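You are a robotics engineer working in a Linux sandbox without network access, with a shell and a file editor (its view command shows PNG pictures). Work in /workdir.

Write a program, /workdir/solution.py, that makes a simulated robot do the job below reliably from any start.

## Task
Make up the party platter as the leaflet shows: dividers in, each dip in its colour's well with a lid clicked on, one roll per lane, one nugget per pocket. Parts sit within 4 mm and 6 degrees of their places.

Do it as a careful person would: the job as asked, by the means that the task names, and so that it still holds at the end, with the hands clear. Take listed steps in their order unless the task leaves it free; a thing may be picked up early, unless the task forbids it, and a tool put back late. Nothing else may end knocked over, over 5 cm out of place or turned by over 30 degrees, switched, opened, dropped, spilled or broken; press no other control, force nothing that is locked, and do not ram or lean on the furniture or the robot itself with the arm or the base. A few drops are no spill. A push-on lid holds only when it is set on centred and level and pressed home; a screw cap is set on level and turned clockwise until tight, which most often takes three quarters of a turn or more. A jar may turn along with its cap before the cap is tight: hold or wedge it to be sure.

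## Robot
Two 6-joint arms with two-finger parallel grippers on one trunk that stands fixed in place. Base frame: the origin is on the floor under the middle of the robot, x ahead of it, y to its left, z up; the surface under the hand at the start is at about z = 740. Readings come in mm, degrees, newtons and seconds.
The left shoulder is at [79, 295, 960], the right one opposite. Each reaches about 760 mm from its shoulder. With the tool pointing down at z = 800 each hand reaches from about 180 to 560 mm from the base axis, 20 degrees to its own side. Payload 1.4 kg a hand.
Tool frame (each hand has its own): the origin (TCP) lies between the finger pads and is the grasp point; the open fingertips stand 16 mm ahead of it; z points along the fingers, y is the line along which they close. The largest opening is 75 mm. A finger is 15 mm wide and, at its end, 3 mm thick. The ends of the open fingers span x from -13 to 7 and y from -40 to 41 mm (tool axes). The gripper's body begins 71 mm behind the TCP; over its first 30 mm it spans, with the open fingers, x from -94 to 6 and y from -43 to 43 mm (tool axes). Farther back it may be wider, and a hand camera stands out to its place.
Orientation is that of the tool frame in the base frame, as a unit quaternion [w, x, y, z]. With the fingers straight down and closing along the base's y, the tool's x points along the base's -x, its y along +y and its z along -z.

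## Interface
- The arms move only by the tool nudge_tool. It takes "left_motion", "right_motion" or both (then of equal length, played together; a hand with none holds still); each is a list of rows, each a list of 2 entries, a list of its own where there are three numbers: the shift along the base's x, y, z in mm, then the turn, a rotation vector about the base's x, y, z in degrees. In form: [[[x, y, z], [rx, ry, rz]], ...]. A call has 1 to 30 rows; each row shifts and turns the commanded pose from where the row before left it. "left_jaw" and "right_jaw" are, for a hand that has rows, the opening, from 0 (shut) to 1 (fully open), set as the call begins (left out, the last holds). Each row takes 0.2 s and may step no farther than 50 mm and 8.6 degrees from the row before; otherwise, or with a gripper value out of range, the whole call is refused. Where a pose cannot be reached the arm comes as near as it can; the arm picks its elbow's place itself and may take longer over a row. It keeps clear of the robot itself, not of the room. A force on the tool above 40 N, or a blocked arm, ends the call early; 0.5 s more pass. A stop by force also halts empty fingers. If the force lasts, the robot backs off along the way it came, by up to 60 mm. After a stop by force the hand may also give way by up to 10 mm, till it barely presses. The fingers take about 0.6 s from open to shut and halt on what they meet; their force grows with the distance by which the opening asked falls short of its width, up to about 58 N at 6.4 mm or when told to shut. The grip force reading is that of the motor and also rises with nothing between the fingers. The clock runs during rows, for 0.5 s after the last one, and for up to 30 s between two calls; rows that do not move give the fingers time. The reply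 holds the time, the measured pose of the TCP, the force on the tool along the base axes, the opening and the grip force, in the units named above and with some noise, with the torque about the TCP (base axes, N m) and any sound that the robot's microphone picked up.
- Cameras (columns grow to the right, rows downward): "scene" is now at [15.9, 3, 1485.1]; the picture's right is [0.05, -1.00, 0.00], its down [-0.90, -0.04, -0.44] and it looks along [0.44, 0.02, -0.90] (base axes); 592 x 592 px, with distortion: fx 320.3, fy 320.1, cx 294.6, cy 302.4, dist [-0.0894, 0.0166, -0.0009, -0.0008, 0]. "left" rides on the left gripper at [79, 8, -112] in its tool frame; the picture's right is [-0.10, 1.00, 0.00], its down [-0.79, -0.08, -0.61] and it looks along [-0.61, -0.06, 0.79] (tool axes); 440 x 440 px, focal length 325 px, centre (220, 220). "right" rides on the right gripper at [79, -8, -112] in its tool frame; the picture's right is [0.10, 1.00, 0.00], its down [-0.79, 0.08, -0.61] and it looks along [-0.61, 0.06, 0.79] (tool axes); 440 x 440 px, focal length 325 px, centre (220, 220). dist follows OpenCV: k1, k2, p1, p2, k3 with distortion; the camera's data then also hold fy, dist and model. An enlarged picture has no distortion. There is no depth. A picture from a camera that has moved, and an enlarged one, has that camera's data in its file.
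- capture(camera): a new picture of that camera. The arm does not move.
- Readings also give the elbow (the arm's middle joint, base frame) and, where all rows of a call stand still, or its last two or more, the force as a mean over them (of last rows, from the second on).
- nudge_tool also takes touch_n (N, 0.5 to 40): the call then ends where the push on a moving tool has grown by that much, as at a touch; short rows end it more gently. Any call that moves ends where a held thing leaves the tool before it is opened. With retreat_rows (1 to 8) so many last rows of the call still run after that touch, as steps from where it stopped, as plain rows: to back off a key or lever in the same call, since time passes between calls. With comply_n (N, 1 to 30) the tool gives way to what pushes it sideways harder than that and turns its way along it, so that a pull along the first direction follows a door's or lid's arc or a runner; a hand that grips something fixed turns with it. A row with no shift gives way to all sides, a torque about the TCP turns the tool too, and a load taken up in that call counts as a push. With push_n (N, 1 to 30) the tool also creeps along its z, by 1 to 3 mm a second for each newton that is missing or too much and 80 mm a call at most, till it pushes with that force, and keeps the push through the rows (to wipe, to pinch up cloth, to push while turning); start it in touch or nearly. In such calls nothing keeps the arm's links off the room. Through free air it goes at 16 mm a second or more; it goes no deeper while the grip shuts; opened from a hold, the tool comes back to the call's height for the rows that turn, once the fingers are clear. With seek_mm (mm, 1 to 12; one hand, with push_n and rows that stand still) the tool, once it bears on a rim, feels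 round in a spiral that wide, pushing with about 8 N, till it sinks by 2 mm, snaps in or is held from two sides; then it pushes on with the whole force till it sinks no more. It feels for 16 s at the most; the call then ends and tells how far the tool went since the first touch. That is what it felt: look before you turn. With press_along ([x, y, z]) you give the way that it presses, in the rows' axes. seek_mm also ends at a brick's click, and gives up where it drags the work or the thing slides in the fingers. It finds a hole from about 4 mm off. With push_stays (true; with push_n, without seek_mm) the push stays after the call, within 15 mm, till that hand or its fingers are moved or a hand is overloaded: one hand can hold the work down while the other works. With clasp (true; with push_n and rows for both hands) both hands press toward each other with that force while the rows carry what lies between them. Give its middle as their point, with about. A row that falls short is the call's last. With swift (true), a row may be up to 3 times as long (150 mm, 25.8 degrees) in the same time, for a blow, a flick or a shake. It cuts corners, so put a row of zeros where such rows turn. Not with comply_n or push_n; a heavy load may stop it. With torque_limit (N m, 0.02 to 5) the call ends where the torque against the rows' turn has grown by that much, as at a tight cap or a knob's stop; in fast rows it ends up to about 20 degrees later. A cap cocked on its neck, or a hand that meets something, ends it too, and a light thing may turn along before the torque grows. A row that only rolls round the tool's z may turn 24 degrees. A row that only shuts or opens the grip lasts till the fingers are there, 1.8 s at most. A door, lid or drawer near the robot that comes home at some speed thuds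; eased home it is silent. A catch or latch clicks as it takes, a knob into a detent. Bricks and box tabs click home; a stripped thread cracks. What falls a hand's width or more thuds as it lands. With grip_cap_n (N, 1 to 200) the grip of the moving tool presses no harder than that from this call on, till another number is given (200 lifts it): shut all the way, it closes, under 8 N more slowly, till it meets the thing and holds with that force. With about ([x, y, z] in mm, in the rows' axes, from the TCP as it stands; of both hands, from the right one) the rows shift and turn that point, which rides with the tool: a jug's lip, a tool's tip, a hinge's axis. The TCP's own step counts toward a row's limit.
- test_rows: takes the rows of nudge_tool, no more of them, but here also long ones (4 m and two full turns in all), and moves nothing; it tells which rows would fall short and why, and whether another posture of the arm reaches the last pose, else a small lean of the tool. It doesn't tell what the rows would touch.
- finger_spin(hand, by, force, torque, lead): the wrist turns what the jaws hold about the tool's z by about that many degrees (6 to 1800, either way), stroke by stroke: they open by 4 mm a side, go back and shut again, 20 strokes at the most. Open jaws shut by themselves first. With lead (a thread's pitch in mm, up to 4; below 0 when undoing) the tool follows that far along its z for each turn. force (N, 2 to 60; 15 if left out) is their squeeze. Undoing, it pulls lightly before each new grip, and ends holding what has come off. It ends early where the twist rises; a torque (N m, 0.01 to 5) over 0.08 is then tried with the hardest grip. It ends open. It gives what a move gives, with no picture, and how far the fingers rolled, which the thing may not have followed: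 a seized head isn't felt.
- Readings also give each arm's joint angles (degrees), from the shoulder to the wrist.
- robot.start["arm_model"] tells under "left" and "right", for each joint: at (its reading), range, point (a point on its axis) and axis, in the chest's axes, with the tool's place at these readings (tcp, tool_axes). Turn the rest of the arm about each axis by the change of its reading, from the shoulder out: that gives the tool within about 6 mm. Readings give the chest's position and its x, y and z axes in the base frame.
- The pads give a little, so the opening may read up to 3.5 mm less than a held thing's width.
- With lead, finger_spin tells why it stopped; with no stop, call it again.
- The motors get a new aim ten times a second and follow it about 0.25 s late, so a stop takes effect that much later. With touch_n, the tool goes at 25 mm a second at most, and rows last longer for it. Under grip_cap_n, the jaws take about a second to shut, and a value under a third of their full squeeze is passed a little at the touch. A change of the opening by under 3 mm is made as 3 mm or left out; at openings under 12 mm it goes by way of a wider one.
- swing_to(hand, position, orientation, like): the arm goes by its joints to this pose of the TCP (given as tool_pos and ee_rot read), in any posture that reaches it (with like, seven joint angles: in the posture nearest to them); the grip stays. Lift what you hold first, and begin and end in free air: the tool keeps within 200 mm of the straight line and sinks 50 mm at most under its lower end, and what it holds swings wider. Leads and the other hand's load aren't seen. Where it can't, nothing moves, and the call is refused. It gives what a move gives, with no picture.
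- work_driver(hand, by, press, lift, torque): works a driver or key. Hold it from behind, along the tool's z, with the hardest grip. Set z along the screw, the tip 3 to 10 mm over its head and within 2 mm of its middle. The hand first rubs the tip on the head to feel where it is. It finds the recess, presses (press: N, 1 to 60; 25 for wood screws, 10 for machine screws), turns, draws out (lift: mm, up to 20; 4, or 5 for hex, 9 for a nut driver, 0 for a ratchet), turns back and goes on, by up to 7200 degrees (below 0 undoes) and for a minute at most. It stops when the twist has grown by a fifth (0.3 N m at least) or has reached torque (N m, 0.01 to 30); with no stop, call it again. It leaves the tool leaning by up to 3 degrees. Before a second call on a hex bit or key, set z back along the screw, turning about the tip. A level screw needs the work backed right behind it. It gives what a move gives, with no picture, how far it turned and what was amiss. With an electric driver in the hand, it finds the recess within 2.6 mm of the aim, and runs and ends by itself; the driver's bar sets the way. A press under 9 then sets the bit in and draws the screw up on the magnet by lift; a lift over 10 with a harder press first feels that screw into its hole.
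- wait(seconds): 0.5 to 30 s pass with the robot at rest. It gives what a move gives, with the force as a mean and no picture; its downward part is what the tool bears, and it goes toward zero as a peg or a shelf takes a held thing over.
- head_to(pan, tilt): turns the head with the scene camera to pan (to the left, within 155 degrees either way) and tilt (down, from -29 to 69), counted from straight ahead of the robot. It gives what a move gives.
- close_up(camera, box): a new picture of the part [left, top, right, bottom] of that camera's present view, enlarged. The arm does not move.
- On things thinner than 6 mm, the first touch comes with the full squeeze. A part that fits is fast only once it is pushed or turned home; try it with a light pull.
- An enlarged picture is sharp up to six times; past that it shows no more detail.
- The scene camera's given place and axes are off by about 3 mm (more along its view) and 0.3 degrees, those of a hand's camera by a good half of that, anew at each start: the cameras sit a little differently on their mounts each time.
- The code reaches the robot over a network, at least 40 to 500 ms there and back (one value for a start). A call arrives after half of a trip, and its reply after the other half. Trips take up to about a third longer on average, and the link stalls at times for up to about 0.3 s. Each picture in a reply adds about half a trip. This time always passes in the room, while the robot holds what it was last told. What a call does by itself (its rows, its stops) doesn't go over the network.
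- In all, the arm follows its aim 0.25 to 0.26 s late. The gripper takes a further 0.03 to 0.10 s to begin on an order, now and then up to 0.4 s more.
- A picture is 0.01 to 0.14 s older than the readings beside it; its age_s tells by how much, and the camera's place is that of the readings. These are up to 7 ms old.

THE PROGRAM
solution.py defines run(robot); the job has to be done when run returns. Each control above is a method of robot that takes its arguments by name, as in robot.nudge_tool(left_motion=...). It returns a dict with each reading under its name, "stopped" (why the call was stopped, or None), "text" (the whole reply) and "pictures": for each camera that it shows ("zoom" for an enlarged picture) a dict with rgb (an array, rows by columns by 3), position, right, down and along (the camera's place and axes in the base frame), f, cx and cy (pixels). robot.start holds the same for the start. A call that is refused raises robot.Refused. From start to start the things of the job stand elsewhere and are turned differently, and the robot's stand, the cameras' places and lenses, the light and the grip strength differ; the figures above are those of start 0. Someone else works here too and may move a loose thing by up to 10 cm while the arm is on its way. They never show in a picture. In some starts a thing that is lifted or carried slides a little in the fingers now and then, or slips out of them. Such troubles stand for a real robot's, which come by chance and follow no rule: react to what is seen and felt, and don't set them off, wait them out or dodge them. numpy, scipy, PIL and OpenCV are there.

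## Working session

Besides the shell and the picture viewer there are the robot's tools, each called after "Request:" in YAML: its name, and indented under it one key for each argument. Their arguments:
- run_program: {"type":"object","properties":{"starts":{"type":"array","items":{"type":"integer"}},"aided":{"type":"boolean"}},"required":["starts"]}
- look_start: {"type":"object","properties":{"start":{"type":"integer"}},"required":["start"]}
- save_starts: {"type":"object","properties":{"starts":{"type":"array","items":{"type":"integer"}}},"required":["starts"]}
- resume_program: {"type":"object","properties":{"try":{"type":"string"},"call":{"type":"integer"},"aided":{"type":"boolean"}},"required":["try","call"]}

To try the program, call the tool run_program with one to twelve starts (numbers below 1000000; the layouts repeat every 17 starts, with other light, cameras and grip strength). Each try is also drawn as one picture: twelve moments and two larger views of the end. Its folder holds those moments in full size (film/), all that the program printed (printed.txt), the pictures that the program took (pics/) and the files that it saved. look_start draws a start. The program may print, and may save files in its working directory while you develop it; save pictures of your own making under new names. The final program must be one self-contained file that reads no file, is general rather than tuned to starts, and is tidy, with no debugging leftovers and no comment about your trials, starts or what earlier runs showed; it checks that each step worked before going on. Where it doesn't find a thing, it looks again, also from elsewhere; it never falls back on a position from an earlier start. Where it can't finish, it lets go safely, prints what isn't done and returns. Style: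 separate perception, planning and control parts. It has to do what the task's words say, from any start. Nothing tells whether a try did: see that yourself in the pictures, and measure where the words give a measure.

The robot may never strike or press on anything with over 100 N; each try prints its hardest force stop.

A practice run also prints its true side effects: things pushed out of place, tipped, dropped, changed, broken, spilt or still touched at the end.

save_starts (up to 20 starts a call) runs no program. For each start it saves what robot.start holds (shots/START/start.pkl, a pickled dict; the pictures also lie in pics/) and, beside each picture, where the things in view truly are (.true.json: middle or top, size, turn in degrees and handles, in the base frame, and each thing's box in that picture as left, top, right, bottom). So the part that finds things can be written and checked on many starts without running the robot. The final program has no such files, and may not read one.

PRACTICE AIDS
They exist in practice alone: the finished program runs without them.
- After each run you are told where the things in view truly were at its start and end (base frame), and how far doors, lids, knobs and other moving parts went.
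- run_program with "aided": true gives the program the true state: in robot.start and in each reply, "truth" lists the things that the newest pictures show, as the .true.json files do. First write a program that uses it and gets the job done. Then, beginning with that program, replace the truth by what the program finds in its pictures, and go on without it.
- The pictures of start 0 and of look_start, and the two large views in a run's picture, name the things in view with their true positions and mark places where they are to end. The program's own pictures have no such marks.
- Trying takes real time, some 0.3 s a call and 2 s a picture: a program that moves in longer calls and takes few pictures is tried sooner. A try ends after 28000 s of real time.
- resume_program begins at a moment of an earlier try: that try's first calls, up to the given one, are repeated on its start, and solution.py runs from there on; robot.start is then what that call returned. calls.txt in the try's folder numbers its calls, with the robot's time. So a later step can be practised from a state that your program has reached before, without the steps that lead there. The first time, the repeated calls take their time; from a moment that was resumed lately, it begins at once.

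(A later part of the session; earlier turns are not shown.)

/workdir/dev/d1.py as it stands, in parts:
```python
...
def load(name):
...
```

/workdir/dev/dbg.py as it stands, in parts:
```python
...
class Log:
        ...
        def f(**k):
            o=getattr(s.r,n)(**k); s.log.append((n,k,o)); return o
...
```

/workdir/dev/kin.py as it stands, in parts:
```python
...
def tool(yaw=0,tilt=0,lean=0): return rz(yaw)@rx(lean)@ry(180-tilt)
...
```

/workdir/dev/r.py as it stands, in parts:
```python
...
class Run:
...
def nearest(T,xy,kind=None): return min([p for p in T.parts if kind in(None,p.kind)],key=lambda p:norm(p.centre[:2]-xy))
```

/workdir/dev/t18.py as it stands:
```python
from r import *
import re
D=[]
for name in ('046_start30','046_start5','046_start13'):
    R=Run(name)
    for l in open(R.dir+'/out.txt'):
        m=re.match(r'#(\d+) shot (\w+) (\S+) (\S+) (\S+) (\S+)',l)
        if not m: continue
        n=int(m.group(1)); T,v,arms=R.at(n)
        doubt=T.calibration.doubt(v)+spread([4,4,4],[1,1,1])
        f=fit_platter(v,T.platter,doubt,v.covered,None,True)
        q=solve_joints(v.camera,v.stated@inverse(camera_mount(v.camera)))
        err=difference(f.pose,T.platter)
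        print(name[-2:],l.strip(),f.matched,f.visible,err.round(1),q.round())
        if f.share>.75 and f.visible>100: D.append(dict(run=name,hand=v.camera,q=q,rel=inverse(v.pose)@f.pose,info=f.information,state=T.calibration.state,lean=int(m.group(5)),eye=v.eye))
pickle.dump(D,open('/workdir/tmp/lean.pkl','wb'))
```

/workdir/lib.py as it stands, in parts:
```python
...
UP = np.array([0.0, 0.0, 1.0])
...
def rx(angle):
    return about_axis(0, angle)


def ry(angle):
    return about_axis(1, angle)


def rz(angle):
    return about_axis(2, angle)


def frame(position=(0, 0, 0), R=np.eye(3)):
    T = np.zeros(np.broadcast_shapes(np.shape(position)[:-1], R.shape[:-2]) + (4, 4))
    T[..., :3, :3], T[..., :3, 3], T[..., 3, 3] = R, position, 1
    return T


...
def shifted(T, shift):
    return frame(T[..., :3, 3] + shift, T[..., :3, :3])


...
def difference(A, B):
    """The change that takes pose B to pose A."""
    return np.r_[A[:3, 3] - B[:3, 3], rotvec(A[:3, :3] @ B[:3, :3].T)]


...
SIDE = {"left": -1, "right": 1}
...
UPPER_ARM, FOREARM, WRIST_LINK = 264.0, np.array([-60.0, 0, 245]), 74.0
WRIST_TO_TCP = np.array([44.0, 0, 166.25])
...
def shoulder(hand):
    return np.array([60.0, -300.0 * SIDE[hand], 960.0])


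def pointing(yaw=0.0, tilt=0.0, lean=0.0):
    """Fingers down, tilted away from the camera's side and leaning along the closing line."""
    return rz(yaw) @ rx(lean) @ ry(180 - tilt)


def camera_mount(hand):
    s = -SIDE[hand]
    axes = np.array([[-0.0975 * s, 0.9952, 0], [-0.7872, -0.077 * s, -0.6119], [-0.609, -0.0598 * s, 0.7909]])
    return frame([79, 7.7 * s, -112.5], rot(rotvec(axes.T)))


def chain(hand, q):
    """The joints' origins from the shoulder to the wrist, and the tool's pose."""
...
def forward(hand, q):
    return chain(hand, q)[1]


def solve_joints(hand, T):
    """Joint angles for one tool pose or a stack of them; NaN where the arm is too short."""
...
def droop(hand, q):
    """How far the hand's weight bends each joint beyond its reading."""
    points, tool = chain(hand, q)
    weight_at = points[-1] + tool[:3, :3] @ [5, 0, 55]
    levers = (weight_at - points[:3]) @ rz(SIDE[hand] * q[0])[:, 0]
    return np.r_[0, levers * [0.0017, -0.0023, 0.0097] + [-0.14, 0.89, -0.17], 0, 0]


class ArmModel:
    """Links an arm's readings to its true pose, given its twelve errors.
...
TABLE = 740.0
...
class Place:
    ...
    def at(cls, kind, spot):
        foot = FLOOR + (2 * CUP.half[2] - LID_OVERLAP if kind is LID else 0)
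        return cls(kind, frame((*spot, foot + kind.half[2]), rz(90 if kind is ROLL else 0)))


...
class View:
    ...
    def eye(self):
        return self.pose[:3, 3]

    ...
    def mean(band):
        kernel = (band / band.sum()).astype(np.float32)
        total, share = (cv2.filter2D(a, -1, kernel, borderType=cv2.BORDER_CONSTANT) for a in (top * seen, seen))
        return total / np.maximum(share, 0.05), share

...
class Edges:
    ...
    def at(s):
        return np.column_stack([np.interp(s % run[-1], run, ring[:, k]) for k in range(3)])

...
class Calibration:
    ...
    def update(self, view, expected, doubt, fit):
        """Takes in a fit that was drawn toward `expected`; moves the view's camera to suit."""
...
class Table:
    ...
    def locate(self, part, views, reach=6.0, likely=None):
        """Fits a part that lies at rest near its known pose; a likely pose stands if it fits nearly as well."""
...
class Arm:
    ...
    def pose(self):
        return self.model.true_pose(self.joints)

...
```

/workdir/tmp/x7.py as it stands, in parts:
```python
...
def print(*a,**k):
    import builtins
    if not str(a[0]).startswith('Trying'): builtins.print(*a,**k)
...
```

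```bash
cd /workdir/dev; python3 t18.py > ../tmp/t18.txt; cat > t19.py <<'E'
from r import *
from scipy.optimize import least_squares
import scipy.sparse as sp
D=pickle.load(open('/workdir/tmp/lean.pkl','rb'))
runs=sorted({d['run'] for d in D}); print(len(D))
def axes_pts(hand,q):
    s=SIDE[hand]; R=rz(s*q[0]); P=[shoulder(hand)+R@[20,0,0]]; A=[R[:,1]]*3
    for a,l in zip(q[1:4],(UPPER_ARM*UP,FOREARM,WRIST_LINK*UP)): R=R@ry(a); P.append(P[-1]+R@l)
    A.append(R[:,0]*s); R=R@rx(s*(q[4]-90)); A.append(R[:,2]*s); R=R@rz(s*q[5])
    return P,A,R
NAMES='k2 k3 k4 k5 k6 c2 c3 c4 cx cz pitch roll b4 b5 b6 z0 e2 dUp dFx dFz dW dTx dTz'.split()
P0=dict(k2=.0017,k3=-.0023,k4=.0097,k5=0,k6=0,c2=-.14,c3=.89,c4=-.17,cx=5,cz=55,pitch=-1,roll=0,b4=0,b5=0,b6=0,z0=-2.9,e2=0,dUp=0,dFx=0,dFz=0,dW=0,dTx=0,dTz=0)
def fwd(hand,q,p):
    s=SIDE[hand]; R=rz(s*q[0]); x=shoulder(hand)+R@[20,0,0]
    for a,l in zip(q[1:4],((UPPER_ARM+p['dUp'])*UP,FOREARM+[p['dFx'],0,p['dFz']],(WRIST_LINK+p['dW'])*UP)): R=R@ry(a); x=x+R@l
    R=R@rx(s*(q[4]-90))@rz(s*q[5]); return frame(x+R@(WRIST_TO_TCP+[p['dTx'],0,p['dTz']]),R)
def drp(hand,q,p):
    P,A,R=axes_pts(hand,q); w=P[-1]+R@[p['cx'],0,p['cz']]
    t=[np.cross(w-o,[0,0,-1])@a for o,a in zip([*P,P[-1]],A)]
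    el=np.cross(P[1]-P[0],[0,0,-1])@A[0]
    return np.array([0,p['k2']*t[0]+p['c2']+p['e2']*el,p['k3']*t[1]+p['c3'],p['k4']*t[2]+p['c4']+p['b4']*np.tanh(t[2]/8),p['k5']*t[3]+p['b5']*np.tanh(t[3]/5),p['k6']*t[4]+p['b6']*np.tanh(t[4]/2)])
def cam(hand,q,e,p,cache):
    if hand not in cache:
        ahead=frame(shoulder(hand)+[340,0,-160],pointing())
        trim=ahead[:3,3]-forward(hand,solve_joints(hand,ahead)+e[:6])[:3,3]
        cache[hand]=frame(shoulder(hand)+trim+e[6:9]+[.1,.5*SIDE[hand],p['z0']],ry(p['pitch'])@rx(p['roll']*SIDE[hand]))@frame(-shoulder(hand)),shifted(camera_mount(hand),e[9:])
    b,m=cache[hand]; q=q+e[:6]
    return b@fwd(hand,q+drp(hand,q,p),p)@m
W=1/np.array([.5,.5,.5,.12,.12,.12])
def fit(free,show=False,D=D):
    runs=sorted({d['run'] for d in D})
    st={r:next(d['state'] for d in D if d['run']==r) for r in runs}
    x0=np.r_[[P0[k] for k in free],np.concatenate([st[r][6:] for r in runs])]
    def res(x,raw=False):
        p=dict(P0,**dict(zip(free,x))); out=[]; pri=[]
        for i,r in enumerate(runs):
            s=x[len(free)+27*i:][:27]; pl=frame((s[24],s[25],TABLE),rz(s[26])); c={}
            for d in D:
                if d['run']==r: out.append(difference(cam(d['hand'],d['q'],s[:12] if d['hand']=='left' else s[12:24],p,c)@d['rel'],pl))
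            pri+=[s[:24]/np.array(ArmModel.DOUBT*2),(s[24:]-st[r][30:])/[1,1,.3]]
        return np.array(out) if raw else np.r_[(np.array(out)*W).ravel(),np.concatenate(pri)]
    o=least_squares(res,x0,x_scale='jac',loss='soft_l1',f_scale=2,max_nfev=8)
    e=res(o.x,True); print('cost %.0f'%o.cost,'rms',e.std(0).round(2),'max',abs(e).max(0).round(1),{k:float('%.4g'%v) for k,v in zip(free,o.x)},flush=True)
    return o,e
if __name__=='__main__':
    fit([])
    fit(['k5'])
    fit('k2 k3 k4 k5 k6 c2 c3 c4 pitch z0'.split())
    fit('k2 k3 k4 k5 k6 c2 c3 c4 pitch z0 cx roll b4 b5 b6 e2'.split())
    fit('k2 k3 k4 k5 k6 c2 c3 c4 pitch z0 cx roll b4 b5 b6 e2 dUp dFx dFz dW dTx dTz'.split())
E
timeout 560 python3 t19.py
```

```text
110
cost 580 rms [ 0.7  0.6  0.7  0.2  0.2  0.1] max [ 2.2  1.6  2.6  0.6  0.6  0.3] {}
cost 451 rms [ 0.7  0.6  0.5  0.2  0.1  0.1] max [ 1.8  1.5  1.5  0.5  0.3  0.4] {'k5': 0.01211}
cost 366 rms [ 0.6  0.5  0.4  0.2  0.1  0.1] max [ 1.6  1.5  1.2  0.6  0.4  0.3] {'k2': 0.001657, 'k3': -0.001582, 'k4': 0.00677, 'k5': 0.00896, 'k6': 0.02969, 'c2': -0.2678, 'c3': 0.8695, 'c4': -0.4542, 'pitch': -0.722, 'z0': -1.197}
cost 271 rms [ 0.5  0.5  0.4  0.1  0.1  0.1] max [ 1.5  1.3  1.2  0.3  0.3  0.3] {'k2': 0.003557, 'k3': -0.002027, 'k4': 0.004299, 'k5': 0.01079, 'k6': -0.032, 'c2': -0.5033, 'c3': 1.15, 'c4': -0.7387, 'pitch': -0.906, 'z0': 0.2381, 'cx': -5.838, 'roll': 0.2031, 'b4': 0.1818, 'b5': 0.05905, 'b6': 0.02406, 'e2': -0.001888}
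cost 365 rms [ 0.6  0.6  0.5  0.2  0.1  0.1] max [ 1.5  1.4  1.6  0.5  0.3  0.3] {'k2': 0.001733, 'k3': -0.002361, 'k4': 0.006008, 'k5': 0.007289, 'k6': 0.05651, 'c2': -0.1592, 'c3': 0.8632, 'c4': -0.2378, 'pitch': -0.9381, 'z0': -2.722, 'cx': 0.6395, 'roll': 0.09183, 'b4': 0.1209, 'b5': 0.07915, 'b6': 0.2007, 'e2': 0.0002825, 'dUp': 0.4975, 'dFx': 0.2604, 'dFz': -0.2541, 'dW': -0.08067, 'dTx': 0.5586, 'dTz': 0.2584}
```

```bash
cd /workdir/dev; cat > t20.py <<'E'
from r import *
import lib
R=Run('044_start200')
for n in sorted(k for k in R.views if 470<k<480 or 503<k<508 or 800<k<808 or 832<k<838):
    T,v,arms=R.at(n)
    if v.camera=='scene': continue
    q=arms['left'].joints; print(n,q.round(),T.calibration.state[6:18].round(1))
    for k5 in (0,0.012,0.024,0.04):
        T,v,arms=R.at(n); m=arms['left'].model
        qq=q+m.offsets; d=droop('left',qq); P,tool=chain('left',qq)
        ax=rz(-qq[0])@ry(qq[1:4].sum())@[-1,0,0]; t=np.cross(tool[:3,:3]@[5,0,55],[0,0,-1])@ax
        d[4]+=k5*t
        v.pose=m.base@forward('left',qq+d)@m.mount
        out=[]
        for xy in ((422,207),(396,127),(437,128),(409,294)):
            p=nearest(T,xy); f=T.locate(p,[v],9); out.append('%s %d/%d'%((f.pose[:3,3]-[*xy,750]).round(1),f.matched,f.visible))
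        print('  ',k5,round(k5*t,2),*out)
E
python3 t20.py
```

```text
477 [-12.0  52.0  75.0  63.0  46.0 -19.0] [ 0.4  0.0 -0.1 -2.1  2.2  3.7  0.2  0.3 -1.0  0.7 -1.0 -1.5]
   0 0.0 [ 2.3 -3.2  1.5] 104/104 [  3.1 -15.2   7.6] 49/66 [  2.4 -13.6   7.5] 73/89 [-0.1 -0.4  9.0] 69/76
   0.012 0.42 [ 1.0 -0.5  1.5] 104/104 [  2.1 -10.9   7.6] 47/67 [ 1.0 -9.3  7.5] 75/89 [-0.6  1.3  9.0] 70/76
   0.024 0.84 [-0.2  2.1  1.5] 104/104 [ 1.2 -5.4  7.4] 49/66 [-0.3 -5.1  7.4] 74/89 [-1.2  3.0  9.0] 70/76
   0.04 1.41 [ 2.1 -8.0  1.6] 35/95 [-0.1  1.0  7.3] 55/72 [-2.2  0.3  7.4] 73/88 [-1.9  5.2  9.0] 70/76
505 [  23.0   49.0   70.0   74.0   96.0  111.0] [ 0.5  0.0 -0.0 -2.2  2.2  3.7  0.2  0.3 -1.1  0.8 -1.0 -1.6]
   0 -0.0 [-1.0  2.3  1.5] 33/52 [ 0.2  4.0  7.6] 76/81 [-1.8  3.1  7.6] 84/86 [-2.6  1.4  9.0] 31/31
   0.012 -0.04 [-1.0  2.0  1.5] 33/51 [ 0.2  4.0  7.6] 77/82 [-1.9  3.0  7.6] 84/86 [-2.7  1.0  9.0] 31/31
   0.024 -0.08 [-1.1  1.8  1.5] 33/51 [ 0.1  3.8  7.6] 76/81 [-2.0  2.8  7.6] 84/86 [-2.7  0.7  9.0] 31/31
   0.04 -0.13 [-1.1  1.5  1.5] 33/50 [-0.0  3.8  7.6] 77/82 [-2.1  2.6  7.6] 84/86 [-2.8  0.3  9.0] 31/31
507 [ 11.0  48.0  73.0  62.0  88.0   9.0] [ 0.5  0.0 -0.0 -2.2  2.2  3.7  0.2  0.2 -1.2  0.8 -1.0 -1.7]
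   0 0.0 [ 0.1 -0.3  1.5] 97/102 [ 1.7  1.3  7.5] 88/88 [-0.2  1.6  7.6] 110/111 [-0.4  0.2  9.0] 48/48
   0.012 0.02 [ 0.2 -0.2  1.5] 97/102 [ 1.8  1.4  7.5] 87/87 [-0.2  1.7  7.6] 110/111 [-0.4  0.3  9.0] 47/47
   0.024 0.03 [ 0.2 -0.1  1.5] 97/102 [ 1.8  1.5  7.5] 87/87 [-0.2  1.8  7.6] 112/112 [-0.4  0.3  9.0] 47/47
   0.04 0.06 [ 0.2 -0.0  1.5] 97/102 [ 1.8  1.6  7.5] 87/87 [-0.2  1.9  7.6] 112/112 [-0.4  0.5  9.0] 48/48
805 [-12.0  51.0  76.0  63.0  47.0 -18.0] [ 0.5 -0.3  0.1 -2.1  2.1  3.8  0.2 -0.1 -1.1  0.6 -1.1 -1.9]
   0 0.0 [ 2.9 -4.4  1.5] 105/105 [ 1.7  3.5  7.6] 38/55 [ 0.7 -5.3  7.7] 73/96 [ 15.9 -91.4   1.5] 105/105
   0.012 0.42 [ 1.7 -1.7  1.5] 104/104 [  2.2 -11.6   7.6] 52/61 [-0.5 -9.1  7.5] 78/88 [ 14.7 -88.7   1.5] 104/104
   0.024 0.84 [ 0.5  0.9  1.5] 104/104 [ 1.2 -6.8  7.5] 51/62 [-1.9 -5.0  7.5] 75/87 [ 13.5 -86.1   1.5] 104/104
   0.04 1.4 [-1.1  4.3  1.5] 104/104 [-0.1 -0.2  7.4] 60/67 [-3.6  0.5  7.4] 78/87 [ 11.9 -82.7   1.5] 104/104
833 [ 29.0  53.0  64.0  71.0  84.0 -65.0] [ 0.5 -0.3  0.1 -2.1  2.1  3.8  0.2 -0.1 -1.1  0.6 -1.1 -1.8]
   0 -0.0 [ 2.4 -5.2  1.5] 0/3 [ 0.6  0.6  7.5] 117/120 [-2.1  2.9  7.4] 127/129 [ 15.4 -92.2   1.5] 0/3
   0.012 -0.01 [ 2.4 -5.2  1.5] 0/3 [ 0.6  0.5  7.5] 117/120 [-2.2  2.9  7.4] 127/129 [ 15.4 -92.2   1.5] 0/3
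   0.024 -0.02 [ 2.4 -5.2  1.5] 0/3 [ 0.5  0.5  7.5] 117/120 [-2.2  2.9  7.4] 127/129 [ 15.4 -92.2   1.5] 0/3
   0.04 -0.04 [ 2.4 -5.2  1.5] 0/2 [ 0.5  0.4  7.5] 116/120 [-2.2  2.8  7.4] 127/129 [ 15.4 -92.2   1.5] 0/2
835 [  16.0   22.0  114.0   27.0   94.0   12.0] [ 0.5 -0.3  0.1 -2.1  2.1  3.8  0.2 -0.1 -1.1  0.5 -1.1 -1.9]
   0 -0.0 [-0.9  2.7  1.6] 109/116 [-0.8  1.1  7.6] 92/101 [-4.4  3.9  7.6] 50/70 [ 12.1 -84.3   1.6] 109/116
   0.012 -0.05 [-1.0  2.5  1.6] 106/116 [-0.8  0.8  7.6] 92/101 [-4.4  3.8  7.6] 50/69 [ 12.0 -84.5   1.6] 106/116
   0.024 -0.1 [-1.0  2.3  1.6] 106/116 [-0.8  0.7  7.6] 92/101 [-4.2  3.7  7.5] 50/68 [ 12.0 -84.7   1.6] 106/116
   0.04 -0.16 [-0.9  2.1  1.5] 109/116 [-0.9  0.4  7.6] 92/101 [-4.3  3.4  7.5] 49/68 [ 12.1 -84.9   1.5] 109/116
837 [ -9.0  43.0  89.0  56.0  53.0 -13.0] [ 0.5 -0.3  0.1 -2.1  2.1  3.8  0.2 -0.1 -1.1  0.5 -1.1 -1.9]
   0 0.0 [ 0.8 -2.0  1.8] 121/124 [ 2.6 -9.5  7.5] 81/88 [ 0.0 -7.2  7.5] 87/97 [ 13.8 -89.0   1.8] 121/124
   0.012 0.37 [ 0.2  0.1  1.8] 121/124 [ 1.6 -5.8  7.5] 80/92 [-1.2 -4.1  7.5] 87/97 [ 13.2 -86.9   1.8] 121/124
   0.024 0.74 [-0.5  2.1  1.7] 121/124 [ 0.8 -2.0  7.4] 83/97 [-2.4 -0.9  7.4] 88/97 [ 12.5 -84.9   1.7] 121/124
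   0.04 1.24 [-1.3  4.7  1.6] 123/124 [-0.4  2.1  7.4] 84/97 [-3.9  3.1  7.4] 89/96 [ 11.7 -82.3   1.6] 123/124
```

Request:
run_program:
  starts: [1,4,8,10,16]
  aided: true

```text
start 1: the program ran to its end; ended at 343 s after 148 calls; force stops 0; side effects: none; picture: runs/047_start1/film.png
truly, at the start (base frame, mm): party platter middle [409.0, -13.0, 755.0], turned -90.0 degrees; platter divider middle [445.0, -393.0, 767.0], turned -90.0 degrees; platter divider middle [445.0, -439.0, 767.0], turned -90.0 degrees; golden spring roll middle [294.0, 422.0, 760.0], turned 90.0 degrees; golden spring roll middle [342.0, 377.0, 760.0], turned -91.0 degrees; golden spring roll middle [400.0, 372.0, 760.0], turned -88.0 degrees; golden spring roll middle [458.0, 380.0, 760.0], turned -92.0 degrees; golden spring roll middle [516.0, 375.0, 760.0], turned -87.0 degrees; golden spring roll middle [594.0, 432.0, 760.0], turned 0.0 degrees; golden nugget middle [287.0, 239.0, 759.0], turned -84.0 degrees; golden nugget middle [401.0, 244.0, 759.0], turned -124.0 degrees; golden nugget middle [461.0, 251.0, 759.0], turned -86.0 degrees; golden nugget middle [548.0, 245.0, 759.0], turned 143.0 degrees; golden nugget middle [753.0, 226.0, 751.0], turned 60.0 degrees; chilli dip cup middle [477.0, -246.0, 764.0], turned -152.0 degrees; mustard dip cup middle [563.0, -241.0, 764.0], turned 57.0 degrees
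truly, at the end (base frame, mm): party platter middle [353.0, -18.0, 755.0], turned -92.0 degrees; platter divider middle [445.0, -393.0, 767.0], turned -90.0 degrees; platter divider middle [445.0, -439.0, 767.0], turned -90.0 degrees; golden spring roll middle [294.0, 422.0, 760.0], turned 90.0 degrees; golden spring roll middle [342.0, 377.0, 760.0], turned -91.0 degrees; golden spring roll middle [400.0, 372.0, 760.0], turned -88.0 degrees; golden spring roll middle [458.0, 380.0, 760.0], turned -92.0 degrees; golden spring roll middle [516.0, 375.0, 760.0], turned -87.0 degrees; golden spring roll middle [594.0, 432.0, 760.0], turned 0.0 degrees; golden nugget middle [287.0, 239.0, 759.0], turned -84.0 degrees; golden nugget middle [401.0, 244.0, 759.0], turned -124.0 degrees; golden nugget middle [584.0, 375.0, 759.0], turned 2.0 degrees; golden nugget middle [461.0, 251.0, 759.0], turned -86.0 degrees; golden nugget middle [548.0, 245.0, 759.0], turned 143.0 degrees; golden nugget middle [753.0, 226.0, 751.0], turned 60.0 degrees; chilli dip cup middle [477.0, -246.0, 764.0], turned -152.0 degrees

start 4: the program ran to its end; ended at 342 s after 141 calls; force stops 0; side effects: none; picture: runs/047_start4/film.png
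truly, at the start (base frame, mm): party platter middle [317.0, 20.0, 755.0], turned -88.0 degrees; platter divider middle [339.0, -377.0, 767.0], turned -89.0 degrees; platter divider middle [340.0, -423.0, 767.0], turned -89.0 degrees; golden spring roll middle [189.0, 436.0, 760.0], turned -85.0 degrees; golden spring roll middle [246.0, 444.0, 760.0], turned -90.0 degrees; golden spring roll middle [305.0, 440.0, 760.0], turned -87.0 degrees; golden spring roll middle [362.0, 448.0, 760.0], turned -91.0 degrees; golden spring roll middle [421.0, 443.0, 760.0], turned -86.0 degrees; golden spring roll middle [531.0, 478.0, 756.0], turned 137.0 degrees; golden nugget middle [193.0, 305.0, 759.0], turned -83.0 degrees; golden nugget middle [251.0, 315.0, 759.0], turned -94.0 degrees; golden nugget middle [309.0, 309.0, 759.0], turned 94.0 degrees; golden nugget middle [367.0, 319.0, 759.0], turned -85.0 degrees; golden nugget middle [425.0, 313.0, 759.0], turned 88.0 degrees; golden nugget middle [479.0, 354.0, 759.0], turned 97.0 degrees; chilli dip cup middle [327.0, -223.0, 764.0], turned -89.0 degrees
truly, at the end (base frame, mm): party platter middle [317.0, 20.0, 755.0], turned -88.0 degrees; platter divider middle [339.0, -377.0, 767.0], turned -89.0 degrees; platter divider middle [340.0, -423.0, 767.0], turned -89.0 degrees; golden spring roll middle [189.0, 436.0, 760.0], turned -85.0 degrees; golden spring roll middle [246.0, 444.0, 760.0], turned -90.0 degrees; golden spring roll middle [305.0, 440.0, 760.0], turned -87.0 degrees; golden spring roll middle [362.0, 448.0, 760.0], turned -91.0 degrees; golden spring roll middle [421.0, 443.0, 760.0], turned -86.0 degrees; golden spring roll middle [531.0, 478.0, 756.0], turned 137.0 degrees; golden nugget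 middle [193.0, 305.0, 759.0], turned -83.0 degrees; golden nugget middle [251.0, 315.0, 759.0], turned -94.0 degrees; golden nugget middle [309.0, 309.0, 759.0], turned 94.0 degrees; golden nugget middle [367.0, 319.0, 759.0], turned -85.0 degrees; golden nugget middle [425.0, 313.0, 759.0], turned 88.0 degrees; golden nugget middle [479.0, 354.0, 759.0], turned 97.0 degrees; chilli dip cup middle [327.0, -223.0, 764.0], turned -89.0 degrees

start 8: the program ran to its end; ended at 312 s after 146 calls; force stops 0; side effects: none; picture: runs/047_start8/film.png
truly, at the start (base frame, mm): party platter middle [400.0, 34.0, 755.0], turned -90.0 degrees; platter divider middle [395.0, -343.0, 767.0], turned -90.0 degrees; platter divider middle [395.0, -389.0, 767.0], turned -90.0 degrees; golden spring roll middle [250.0, 401.0, 760.0], turned -87.0 degrees; golden spring roll middle [308.0, 407.0, 760.0], turned -92.0 degrees; golden spring roll middle [366.0, 401.0, 760.0], turned -89.0 degrees; golden spring roll middle [375.0, 492.0, 753.0], turned 0.0 degrees; golden spring roll middle [493.0, 469.0, 760.0], turned 85.0 degrees; golden nugget middle [250.0, 270.0, 759.0], turned -85.0 degrees; golden nugget middle [308.0, 278.0, 759.0], turned -96.0 degrees; golden nugget middle [366.0, 270.0, 759.0], turned 92.0 degrees; golden nugget middle [429.0, 381.0, 759.0], turned 159.0 degrees; golden nugget middle [633.0, 299.0, 751.0], turned -97.0 degrees; golden nugget middle [562.0, 306.0, 759.0], turned 83.0 degrees; chilli dip cup middle [385.0, -189.0, 764.0], turned -90.0 degrees; mustard dip cup middle [480.0, -189.0, 764.0], turned -90.0 degrees
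truly, at the end (base frame, mm): party platter middle [400.0, 34.0, 755.0], turned -90.0 degrees; platter divider middle [395.0, -343.0, 767.0], turned -90.0 degrees; platter divider middle [395.0, -389.0, 767.0], turned -90.0 degrees; golden spring roll middle [250.0, 401.0, 760.0], turned -87.0 degrees; golden spring roll middle [308.0, 407.0, 760.0], turned -92.0 degrees; golden spring roll middle [366.0, 401.0, 760.0], turned -89.0 degrees; golden spring roll middle [375.0, 492.0, 753.0], turned 0.0 degrees; golden spring roll middle [493.0, 469.0, 760.0], turned 85.0 degrees; golden spring roll middle [582.0, 425.0, 753.0], turned -90.0 degrees; golden nugget middle [250.0, 270.0, 759.0], turned -85.0 degrees; golden nugget middle [308.0, 278.0, 759.0], turned -96.0 degrees; golden nugget middle [366.0, 270.0, 759.0], turned 92.0 degrees; golden nugget middle [429.0, 381.0, 759.0], turned 159.0 degrees; golden nugget middle [633.0, 299.0, 751.0], turned -97.0 degrees; golden nugget middle [562.0, 306.0, 759.0], turned 83.0 degrees; chilli dip cup middle [385.0, -189.0, 764.0], turned -90.0 degrees

start 10: the program ran to its end; ended at 326 s after 137 calls; force stops 0; side effects: none; picture: runs/047_start10/film.png
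truly, at the start (base frame, mm): party platter middle [450.0, 34.0, 755.0], turned -90.0 degrees; platter divider middle [433.0, -354.0, 767.0], turned -90.0 degrees; platter divider middle [433.0, -400.0, 767.0], turned -90.0 degrees; golden spring roll middle [300.0, 401.0, 760.0], turned -87.0 degrees; golden spring roll middle [358.0, 407.0, 760.0], turned -92.0 degrees; golden spring roll middle [416.0, 401.0, 760.0], turned -89.0 degrees; golden spring roll middle [474.0, 407.0, 760.0], turned -93.0 degrees; golden spring roll middle [532.0, 401.0, 760.0], turned -88.0 degrees; golden spring roll middle [618.0, 489.0, 758.0], turned -119.0 degrees; golden nugget middle [286.0, 274.0, 759.0], turned -74.0 degrees; golden nugget middle [358.0, 278.0, 759.0], turned -96.0 degrees; golden nugget middle [416.0, 270.0, 759.0], turned 92.0 degrees; golden nugget middle [474.0, 278.0, 759.0], turned -87.0 degrees; golden nugget middle [632.0, 368.0, 754.0], turned -92.0 degrees; golden nugget middle [630.0, 299.0, 756.0], turned 89.0 degrees; chilli dip cup middle [423.0, -200.0, 764.0], turned -90.0 degrees
truly, at the end (base frame, mm): party platter middle [450.0, 34.0, 755.0], turned -90.0 degrees; platter divider middle [433.0, -354.0, 767.0], turned -90.0 degrees; platter divider middle [433.0, -400.0, 767.0], turned -90.0 degrees; golden spring roll middle [300.0, 401.0, 760.0], turned -87.0 degrees; golden spring roll middle [358.0, 407.0, 760.0], turned -92.0 degrees; golden spring roll middle [416.0, 401.0, 760.0], turned -89.0 degrees; golden spring roll middle [474.0, 407.0, 760.0], turned -93.0 degrees; golden spring roll middle [532.0, 401.0, 760.0], turned -88.0 degrees; golden spring roll middle [618.0, 489.0, 758.0], turned -119.0 degrees; golden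 nugget middle [286.0, 274.0, 759.0], turned -74.0 degrees; golden nugget middle [358.0, 278.0, 759.0], turned -96.0 degrees; golden nugget middle [416.0, 270.0, 759.0], turned 92.0 degrees; golden nugget middle [474.0, 278.0, 759.0], turned -87.0 degrees; golden nugget middle [632.0, 368.0, 754.0], turned -92.0 degrees; golden nugget middle [630.0, 299.0, 756.0], turned 89.0 degrees; chilli dip cup middle [423.0, -200.0, 764.0], turned -90.0 degrees

start 16: the program ran to its end; ended at 326 s after 152 calls; force stops 0; side effects: none; picture: runs/047_start16/film.png
truly, at the start (base frame, mm): party platter middle [376.0, 31.0, 755.0], turned -88.0 degrees; platter divider middle [327.0, -355.0, 767.0], turned -89.0 degrees; platter divider middle [328.0, -401.0, 767.0], turned -89.0 degrees; golden spring roll middle [243.0, 420.0, 760.0], turned -88.0 degrees; golden spring roll middle [302.0, 418.0, 760.0], turned -85.0 degrees; golden spring roll middle [359.0, 429.0, 760.0], turned -89.0 degrees; golden spring roll middle [417.0, 427.0, 760.0], turned -84.0 degrees; golden spring roll middle [475.0, 437.0, 760.0], turned -87.0 degrees; golden nugget middle [184.0, 327.0, 759.0], turned 95.0 degrees; golden nugget middle [249.0, 280.0, 759.0], turned -83.0 degrees; golden nugget middle [312.0, 288.0, 759.0], turned 96.0 degrees; golden nugget middle [369.0, 300.0, 759.0], turned -83.0 degrees; golden nugget middle [417.0, 338.0, 759.0], turned -81.0 degrees; chilli dip cup middle [314.0, -201.0, 764.0], turned -89.0 degrees; mustard dip cup middle [493.0, -303.0, 764.0], turned 9.0 degrees; plum dip cup middle [192.0, -191.0, 764.0], turned 178.0 degrees
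truly, at the end (base frame, mm): party platter middle [376.0, 31.0, 755.0], turned -88.0 degrees; platter divider middle [327.0, -355.0, 767.0], turned -89.0 degrees; platter divider middle [328.0, -401.0, 767.0], turned -89.0 degrees; golden spring roll middle [175.0, 456.0, 760.0], turned 89.0 degrees; golden spring roll middle [243.0, 420.0, 760.0], turned -88.0 degrees; golden spring roll middle [302.0, 418.0, 760.0], turned -85.0 degrees; golden spring roll middle [359.0, 429.0, 760.0], turned -89.0 degrees; golden spring roll middle [417.0, 427.0, 760.0], turned -84.0 degrees; golden spring roll middle [475.0, 437.0, 760.0], turned -87.0 degrees; golden nugget middle [184.0, 327.0, 759.0], turned 95.0 degrees; golden nugget middle [249.0, 280.0, 759.0], turned -83.0 degrees; golden nugget middle [312.0, 288.0, 759.0], turned 96.0 degrees; golden nugget middle [369.0, 300.0, 759.0], turned -83.0 degrees; golden nugget middle [417.0, 338.0, 759.0], turned -81.0 degrees; golden nugget middle [507.0, 341.0, 759.0], turned 121.0 degrees; chilli dip cup middle [314.0, -201.0, 764.0], turned -89.0 degrees
```

```bash
cd /workdir/dev; sed -i "s/for name in ('046_start30','046_start5','046_start13'):/for name in ('046_start30','046_start5','047_start1','047_start4','047_start8','047_start10','047_start16'):/" t18.py; python3 t18.py > ../tmp/t18.txt; python3 - <<'E'
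s=open('t19.py').read()
s=s.replace("    o=least_squares(res,x0,x_scale='jac',loss='soft_l1',f_scale=2,max_nfev=8)","""    def jac(x):
        r0=res(x); J=np.zeros((len(r0),len(x))); nf=len(free)
        own=np.r_[np.repeat([runs.index(d['run']) for r in runs for d in D if d['run']==r],6),np.repeat(range(len(runs)),27)]
        for k in range(nf):
            h=1e-4; J[:,k]=(res(x+h*np.eye(len(x))[k])-r0)/h
        for k in range(27):
            dx=np.zeros(len(x)); dx[nf+k::27]=1e-3; g=(res(x+dx)-r0)/1e-3; J[np.arange(len(r0)),nf+27*own+k]=g
        return J
    o=least_squares(res,x0,jac,x_scale='jac',loss='soft_l1',f_scale=2,max_nfev=7)""")
s=s.replace("e.std(0).round(2),'max',abs(e).max(0).round(1)","e.std(0).round(2).tolist(),'max',abs(e).max(0).round(1).tolist()")
s=s.split("if __name__")[0]+'''if __name__=='__main__':
    for f in sys.argv[1:]: fit(f.split())
'''
open('t19.py','w').write(s)
E
(timeout 570 python3 t19.py "" "k5" "k5 roll" "k5 roll b4 k4 c4" "k5 roll b4 k4 c4 b5 b6 k6" > ../tmp/a.txt &  timeout 570 python3 t19.py "k2 k3 k4 k5 c2 c3 c4 pitch z0 roll" "k2 k3 k4 k5 k6 c2 c3 c4 pitch z0 cx roll b4 b5 b6 e2" "k2 k3 k4 k5 k6 c2 c3 c4 pitch z0 cx roll b4 b5 b6 e2 dUp dFx dFz dW dTx dTz" > ../tmp/b.txt; wait); cat ../tmp/a.txt ../tmp/b.txt
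```

```text
315
cost 1733 rms [0.69, 0.63, 0.77, 0.23, 0.2, 0.12] max [3.1, 2.3, 3.4, 0.8, 0.7, 0.5] {}
cost 1205 rms [0.62, 0.6, 0.5, 0.16, 0.15, 0.13] max [2.2, 2.3, 2.2, 0.5, 0.5, 0.4] {'k5': 0.01315}
cost 1200 rms [0.61, 0.59, 0.5, 0.16, 0.15, 0.13] max [2.2, 2.3, 2.2, 0.5, 0.5, 0.4] {'k5': 0.0139, 'roll': 0.08388}
cost 1037 rms [0.54, 0.57, 0.4, 0.15, 0.13, 0.13] max [1.7, 1.7, 1.6, 0.6, 0.4, 0.4] {'k5': 0.0114, 'roll': 0.0138, 'b4': 0.1483, 'k4': 0.004056, 'c4': -0.2636}
cost 1007 rms [0.54, 0.56, 0.39, 0.15, 0.13, 0.11] max [1.7, 1.7, 1.7, 0.6, 0.4, 0.5] {'k5': 0.009023, 'roll': 0.0218, 'b4': 0.1495, 'k4': 0.004091, 'c4': -0.2602, 'b5': 0.05197, 'b6': -0.03813, 'k6': 0.03813}
315
cost 1129 rms [0.59, 0.58, 0.4, 0.15, 0.13, 0.12] max [2.0, 2.1, 1.7, 0.6, 0.5, 0.4] {'k2': 0.001626, 'k3': -0.0002996, 'k4': 0.005804, 'k5': 0.009984, 'c2': -0.3268, 'c3': 0.7621, 'c4': -0.5076, 'pitch': -0.712, 'z0': 0.05135, 'roll': -0.1463}
cost 909 rms [0.51, 0.55, 0.4, 0.13, 0.11, 0.12] max [1.7, 1.8, 1.8, 0.5, 0.5, 0.5] {'k2': 0.001811, 'k3': -0.002013, 'k4': 0.004029, 'k5': 0.006997, 'k6': -0.01891, 'c2': -0.1839, 'c3': 0.8825, 'c4': -0.2976, 'pitch': -0.9181, 'z0': -1.736, 'cx': -2.192, 'roll': -0.02348, 'b4': 0.1844, 'b5': 0.09619, 'b6': -0.09545, 'e2': -3.559e-05}
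cost 868 rms [0.51, 0.54, 0.39, 0.13, 0.11, 0.12] max [1.4, 1.6, 1.7, 0.4, 0.5, 0.6] {'k2': 0.001892, 'k3': -0.001883, 'k4': 0.003027, 'k5': 0.006603, 'k6': -0.01125, 'c2': -0.1779, 'c3': 0.8463, 'c4': -0.2669, 'pitch': -0.8432, 'z0': -2.055, 'cx': -3.38, 'roll': -0.09214, 'b4': 0.1689, 'b5': 0.09188, 'b6': -0.08781, 'e2': -0.0008156, 'dUp': 0.8454, 'dFx': 0.2882, 'dFz': -0.6801, 'dW': -0.02654, 'dTx': 0.01056, 'dTz': 0.6606}
```

```bash
cd /workdir/dev; cat > t21.py <<'E'
from t19 import *
import t19
P0.update(k4=.004,b4=.16,c4=-.27,k5=.008,b5=.07)
fit([])
fit('k2 k3 c2 c3 c4 k4 k5 b4 b5 cx'.split())
E
timeout 570 python3 t21.py
```

```text
315
cost 995 rms [0.55, 0.55, 0.39, 0.15, 0.12, 0.13] max [1.6, 1.8, 1.8, 0.6, 0.4, 0.4] {}
cost 896 rms [0.53, 0.54, 0.38, 0.13, 0.11, 0.13] max [1.6, 1.6, 1.8, 0.5, 0.5, 0.5] {'k2': 0.001485, 'k3': 0.0002924, 'c2': -0.1454, 'c3': 0.1534, 'c4': 0.2914, 'k4': 0.003759, 'k5': 0.009229, 'b4': 0.1552, 'b5': 0.08203, 'cx': -1.999}
```

```bash
cd /workdir/dev; cat > t21.py <<'E'
from t19 import *
def show(o,nf=0):
    s=o.x[nf:].reshape(-1,27)[:,:24].reshape(-1,12); print(' mean',s.mean(0).round(2).tolist()); print(' std',s.std(0).round(2).tolist()); return s
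a=show(fit([])[0])
P0.update(k2=.0015,k3=.0003,c2=-.15,c3=.15,c4=.29,k4=.0038,b4=.155,k5=.009,b5=.08,cx=-2)
b=show(fit([])[0])
print((a-b).std(0).round(2).tolist())
print(b.round(1))
E
timeout 570 python3 t21.py
```

```text
315
cost 1733 rms [0.69, 0.63, 0.77, 0.23, 0.2, 0.12] max [3.1, 2.3, 3.4, 0.8, 0.7, 0.5] {}
 mean [0.03, 0.43, -0.77, -0.51, 0.19, 0.86, 0.13, -0.0, -0.56, 0.23, -0.17, -0.14]
 std [0.36, 0.32, 0.5, 2.19, 1.25, 2.77, 0.24, 1.41, 0.8, 1.46, 1.22, 1.42]
cost 1066 rms [0.69, 0.73, 0.42, 0.13, 0.11, 0.13] max [3.2, 4.0, 1.9, 0.5, 0.4, 0.5] {}
 mean [-0.01, 0.17, -0.02, -1.19, 0.17, 0.5, 0.33, -0.05, -0.15, 0.12, -0.18, 0.95]
 std [0.3, 0.22, 0.21, 2.18, 1.24, 2.54, 0.52, 0.62, 0.71, 1.66, 1.22, 1.52]
[0.08, 0.21, 0.34, 0.38, 0.04, 1.19, 0.42, 1.23, 0.24, 0.43, 0.1, 0.39]
[[ 0.4 -0.2  0.3 -3.0  2.0  3.8  0.8 -0.7  0.4  1.9  0.3 -0.6]
 [ 0.5  0.2  0.0  0.6  1.0  2.4  0.8  0.3  0.9 -0.4 -1.6 -1.2]
 [-0.2  0.3 -0.2 -1.7  0.2  0.4  1.5 -0.9 -0.5  3.9 -2.0  0.1]
 [-0.2  0.5  0.2  1.7 -1.0 -5.5  0.1  0.2  0.1  0.2  1.1  3.7]
 [ 0.0  0.1  0.2 -2.8  2.4 -0.1  0.0  0.7  0.5 -1.3  1.4  2.8]
 [-0.0  0.0  0.0 -0.0 -0.0  0.0 -0.0 -0.0 -0.0  0.0  0.0 -0.0]
 [-0.7  0.1  0.2 -2.8 -2.2 -1.1  0.1  1.3 -0.6  0.1 -1.6  1.5]
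 [ 0.3  0.0  0.1 -1.0  1.5 -1.2 -0.7 -1.0  0.5 -1.0 -0.3 -0.2]
 [-0.3  0.0 -0.3 -3.2 -1.5 -0.3  0.7 -0.5 -1.3 -1.3  1.7  1.3]
 [ 0.2  0.7 -0.4 -2.2  0.1  3.7  0.1  0.0 -0.2 -1.8  0.2  2.7]
 [ 0.1  0.1 -0.2 -4.4 -0.8  4.9  0.7  0.4 -1.7 -2.3  0.5  3.0]
 [ 0.0  0.1  0.1 -2.6  0.5  0.8  0.2 -0.5  0.6  0.4 -1.2 -0.9]
 [-0.1  0.2 -0.0  3.4  0.2  0.7 -0.0  0.3 -0.6  2.3  0.8  0.4]
 [-0.2  0.3 -0.3  1.4 -0.1 -1.4  0.1 -0.3 -0.1  1.0 -1.8  0.9]]
```

```bash
cd /workdir/dev; sed -i 's/max_nfev=7/max_nfev=14/' t19.py; cat > t21.py <<'E'
from t19 import *
def show(o,nf=0):
    s=o.x[nf:].reshape(-1,27)[:,:24].reshape(-1,12); s=s[abs(s).max(1)>.1]; print(' mean',s.mean(0).round(2).tolist()); print(' std',s.std(0).round(2).tolist()); return s
P0.update(eval(sys.argv[1]))
a=show(fit([])[0])
E
(python3 t21.py "{}" > ../tmp/a.txt; python3 t21.py "dict(k5=.013)" >> ../tmp/a.txt) & (python3 t21.py "dict(k4=.004,b4=.16,c4=-.27,k5=.008,b5=.07)" > ../tmp/b.txt;  python3 t21.py "dict(k2=.0015,k3=.0003,c2=-.15,c3=.15,c4=.29,k4=.0038,b4=.155,k5=.009,b5=.08,cx=-2)" >> ../tmp/b.txt;  python3 t21.py "dict(k4=.004,b4=.16,c4=-.27,k5=.008,b5=.07,cx=-2)" >> ../tmp/b.txt); wait; cat ../tmp/a.txt ../tmp/b.txt
```

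```text
315
cost 1681 rms [0.67, 0.62, 0.75, 0.23, 0.2, 0.12] max [2.6, 2.3, 3.3, 0.8, 0.7, 0.5] {}
 mean [0.02, 0.32, -0.62, -0.56, 0.19, 0.56, 0.16, 0.06, -0.47, 0.17, -0.18, -0.07]
 std [0.33, 0.25, 0.36, 2.16, 1.25, 2.54, 0.25, 1.2, 0.75, 1.41, 1.22, 1.44]
315
cost 1205 rms [0.62, 0.59, 0.5, 0.16, 0.15, 0.13] max [2.2, 2.3, 2.2, 0.5, 0.5, 0.4] {}
 mean [-0.0, 0.21, -0.09, -1.02, 0.18, 0.55, 0.05, 0.02, 1.58, 0.37, -0.18, 1.74]
 std [0.34, 0.24, 0.3, 2.23, 1.29, 2.64, 0.27, 0.72, 0.91, 1.43, 1.27, 1.47]
315
cost 988 rms [0.54, 0.56, 0.39, 0.15, 0.12, 0.13] max [1.6, 1.8, 1.8, 0.6, 0.4, 0.4] {}
 mean [-0.01, 0.13, -0.0, -0.84, 0.18, 0.53, -0.04, 0.02, 0.64, 0.34, -0.21, 0.63]
 std [0.34, 0.24, 0.31, 2.25, 1.29, 2.64, 0.25, 0.53, 0.83, 1.41, 1.25, 1.55]
315
cost 896 rms [0.53, 0.54, 0.38, 0.13, 0.11, 0.13] max [1.6, 1.6, 1.9, 0.5, 0.5, 0.5] {}
 mean [-0.0, 0.18, 0.22, -1.52, 0.18, 0.55, 0.15, 0.03, -0.11, -0.1, -0.2, 1.09]
 std [0.34, 0.24, 0.32, 2.24, 1.29, 2.64, 0.26, 0.5, 0.77, 1.41, 1.25, 1.57]
315
cost 961 rms [0.53, 0.58, 0.45, 0.14, 0.12, 0.12] max [1.7, 2.1, 2.1, 0.5, 0.5, 0.5] {}
 mean [-0.0, 0.06, -0.03, -0.77, 0.18, 0.54, -0.06, 0.02, 0.57, -0.07, -0.21, 0.61]
 std [0.3, 0.24, 0.29, 2.25, 1.29, 2.63, 0.39, 0.65, 0.81, 1.39, 1.25, 1.54]
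```

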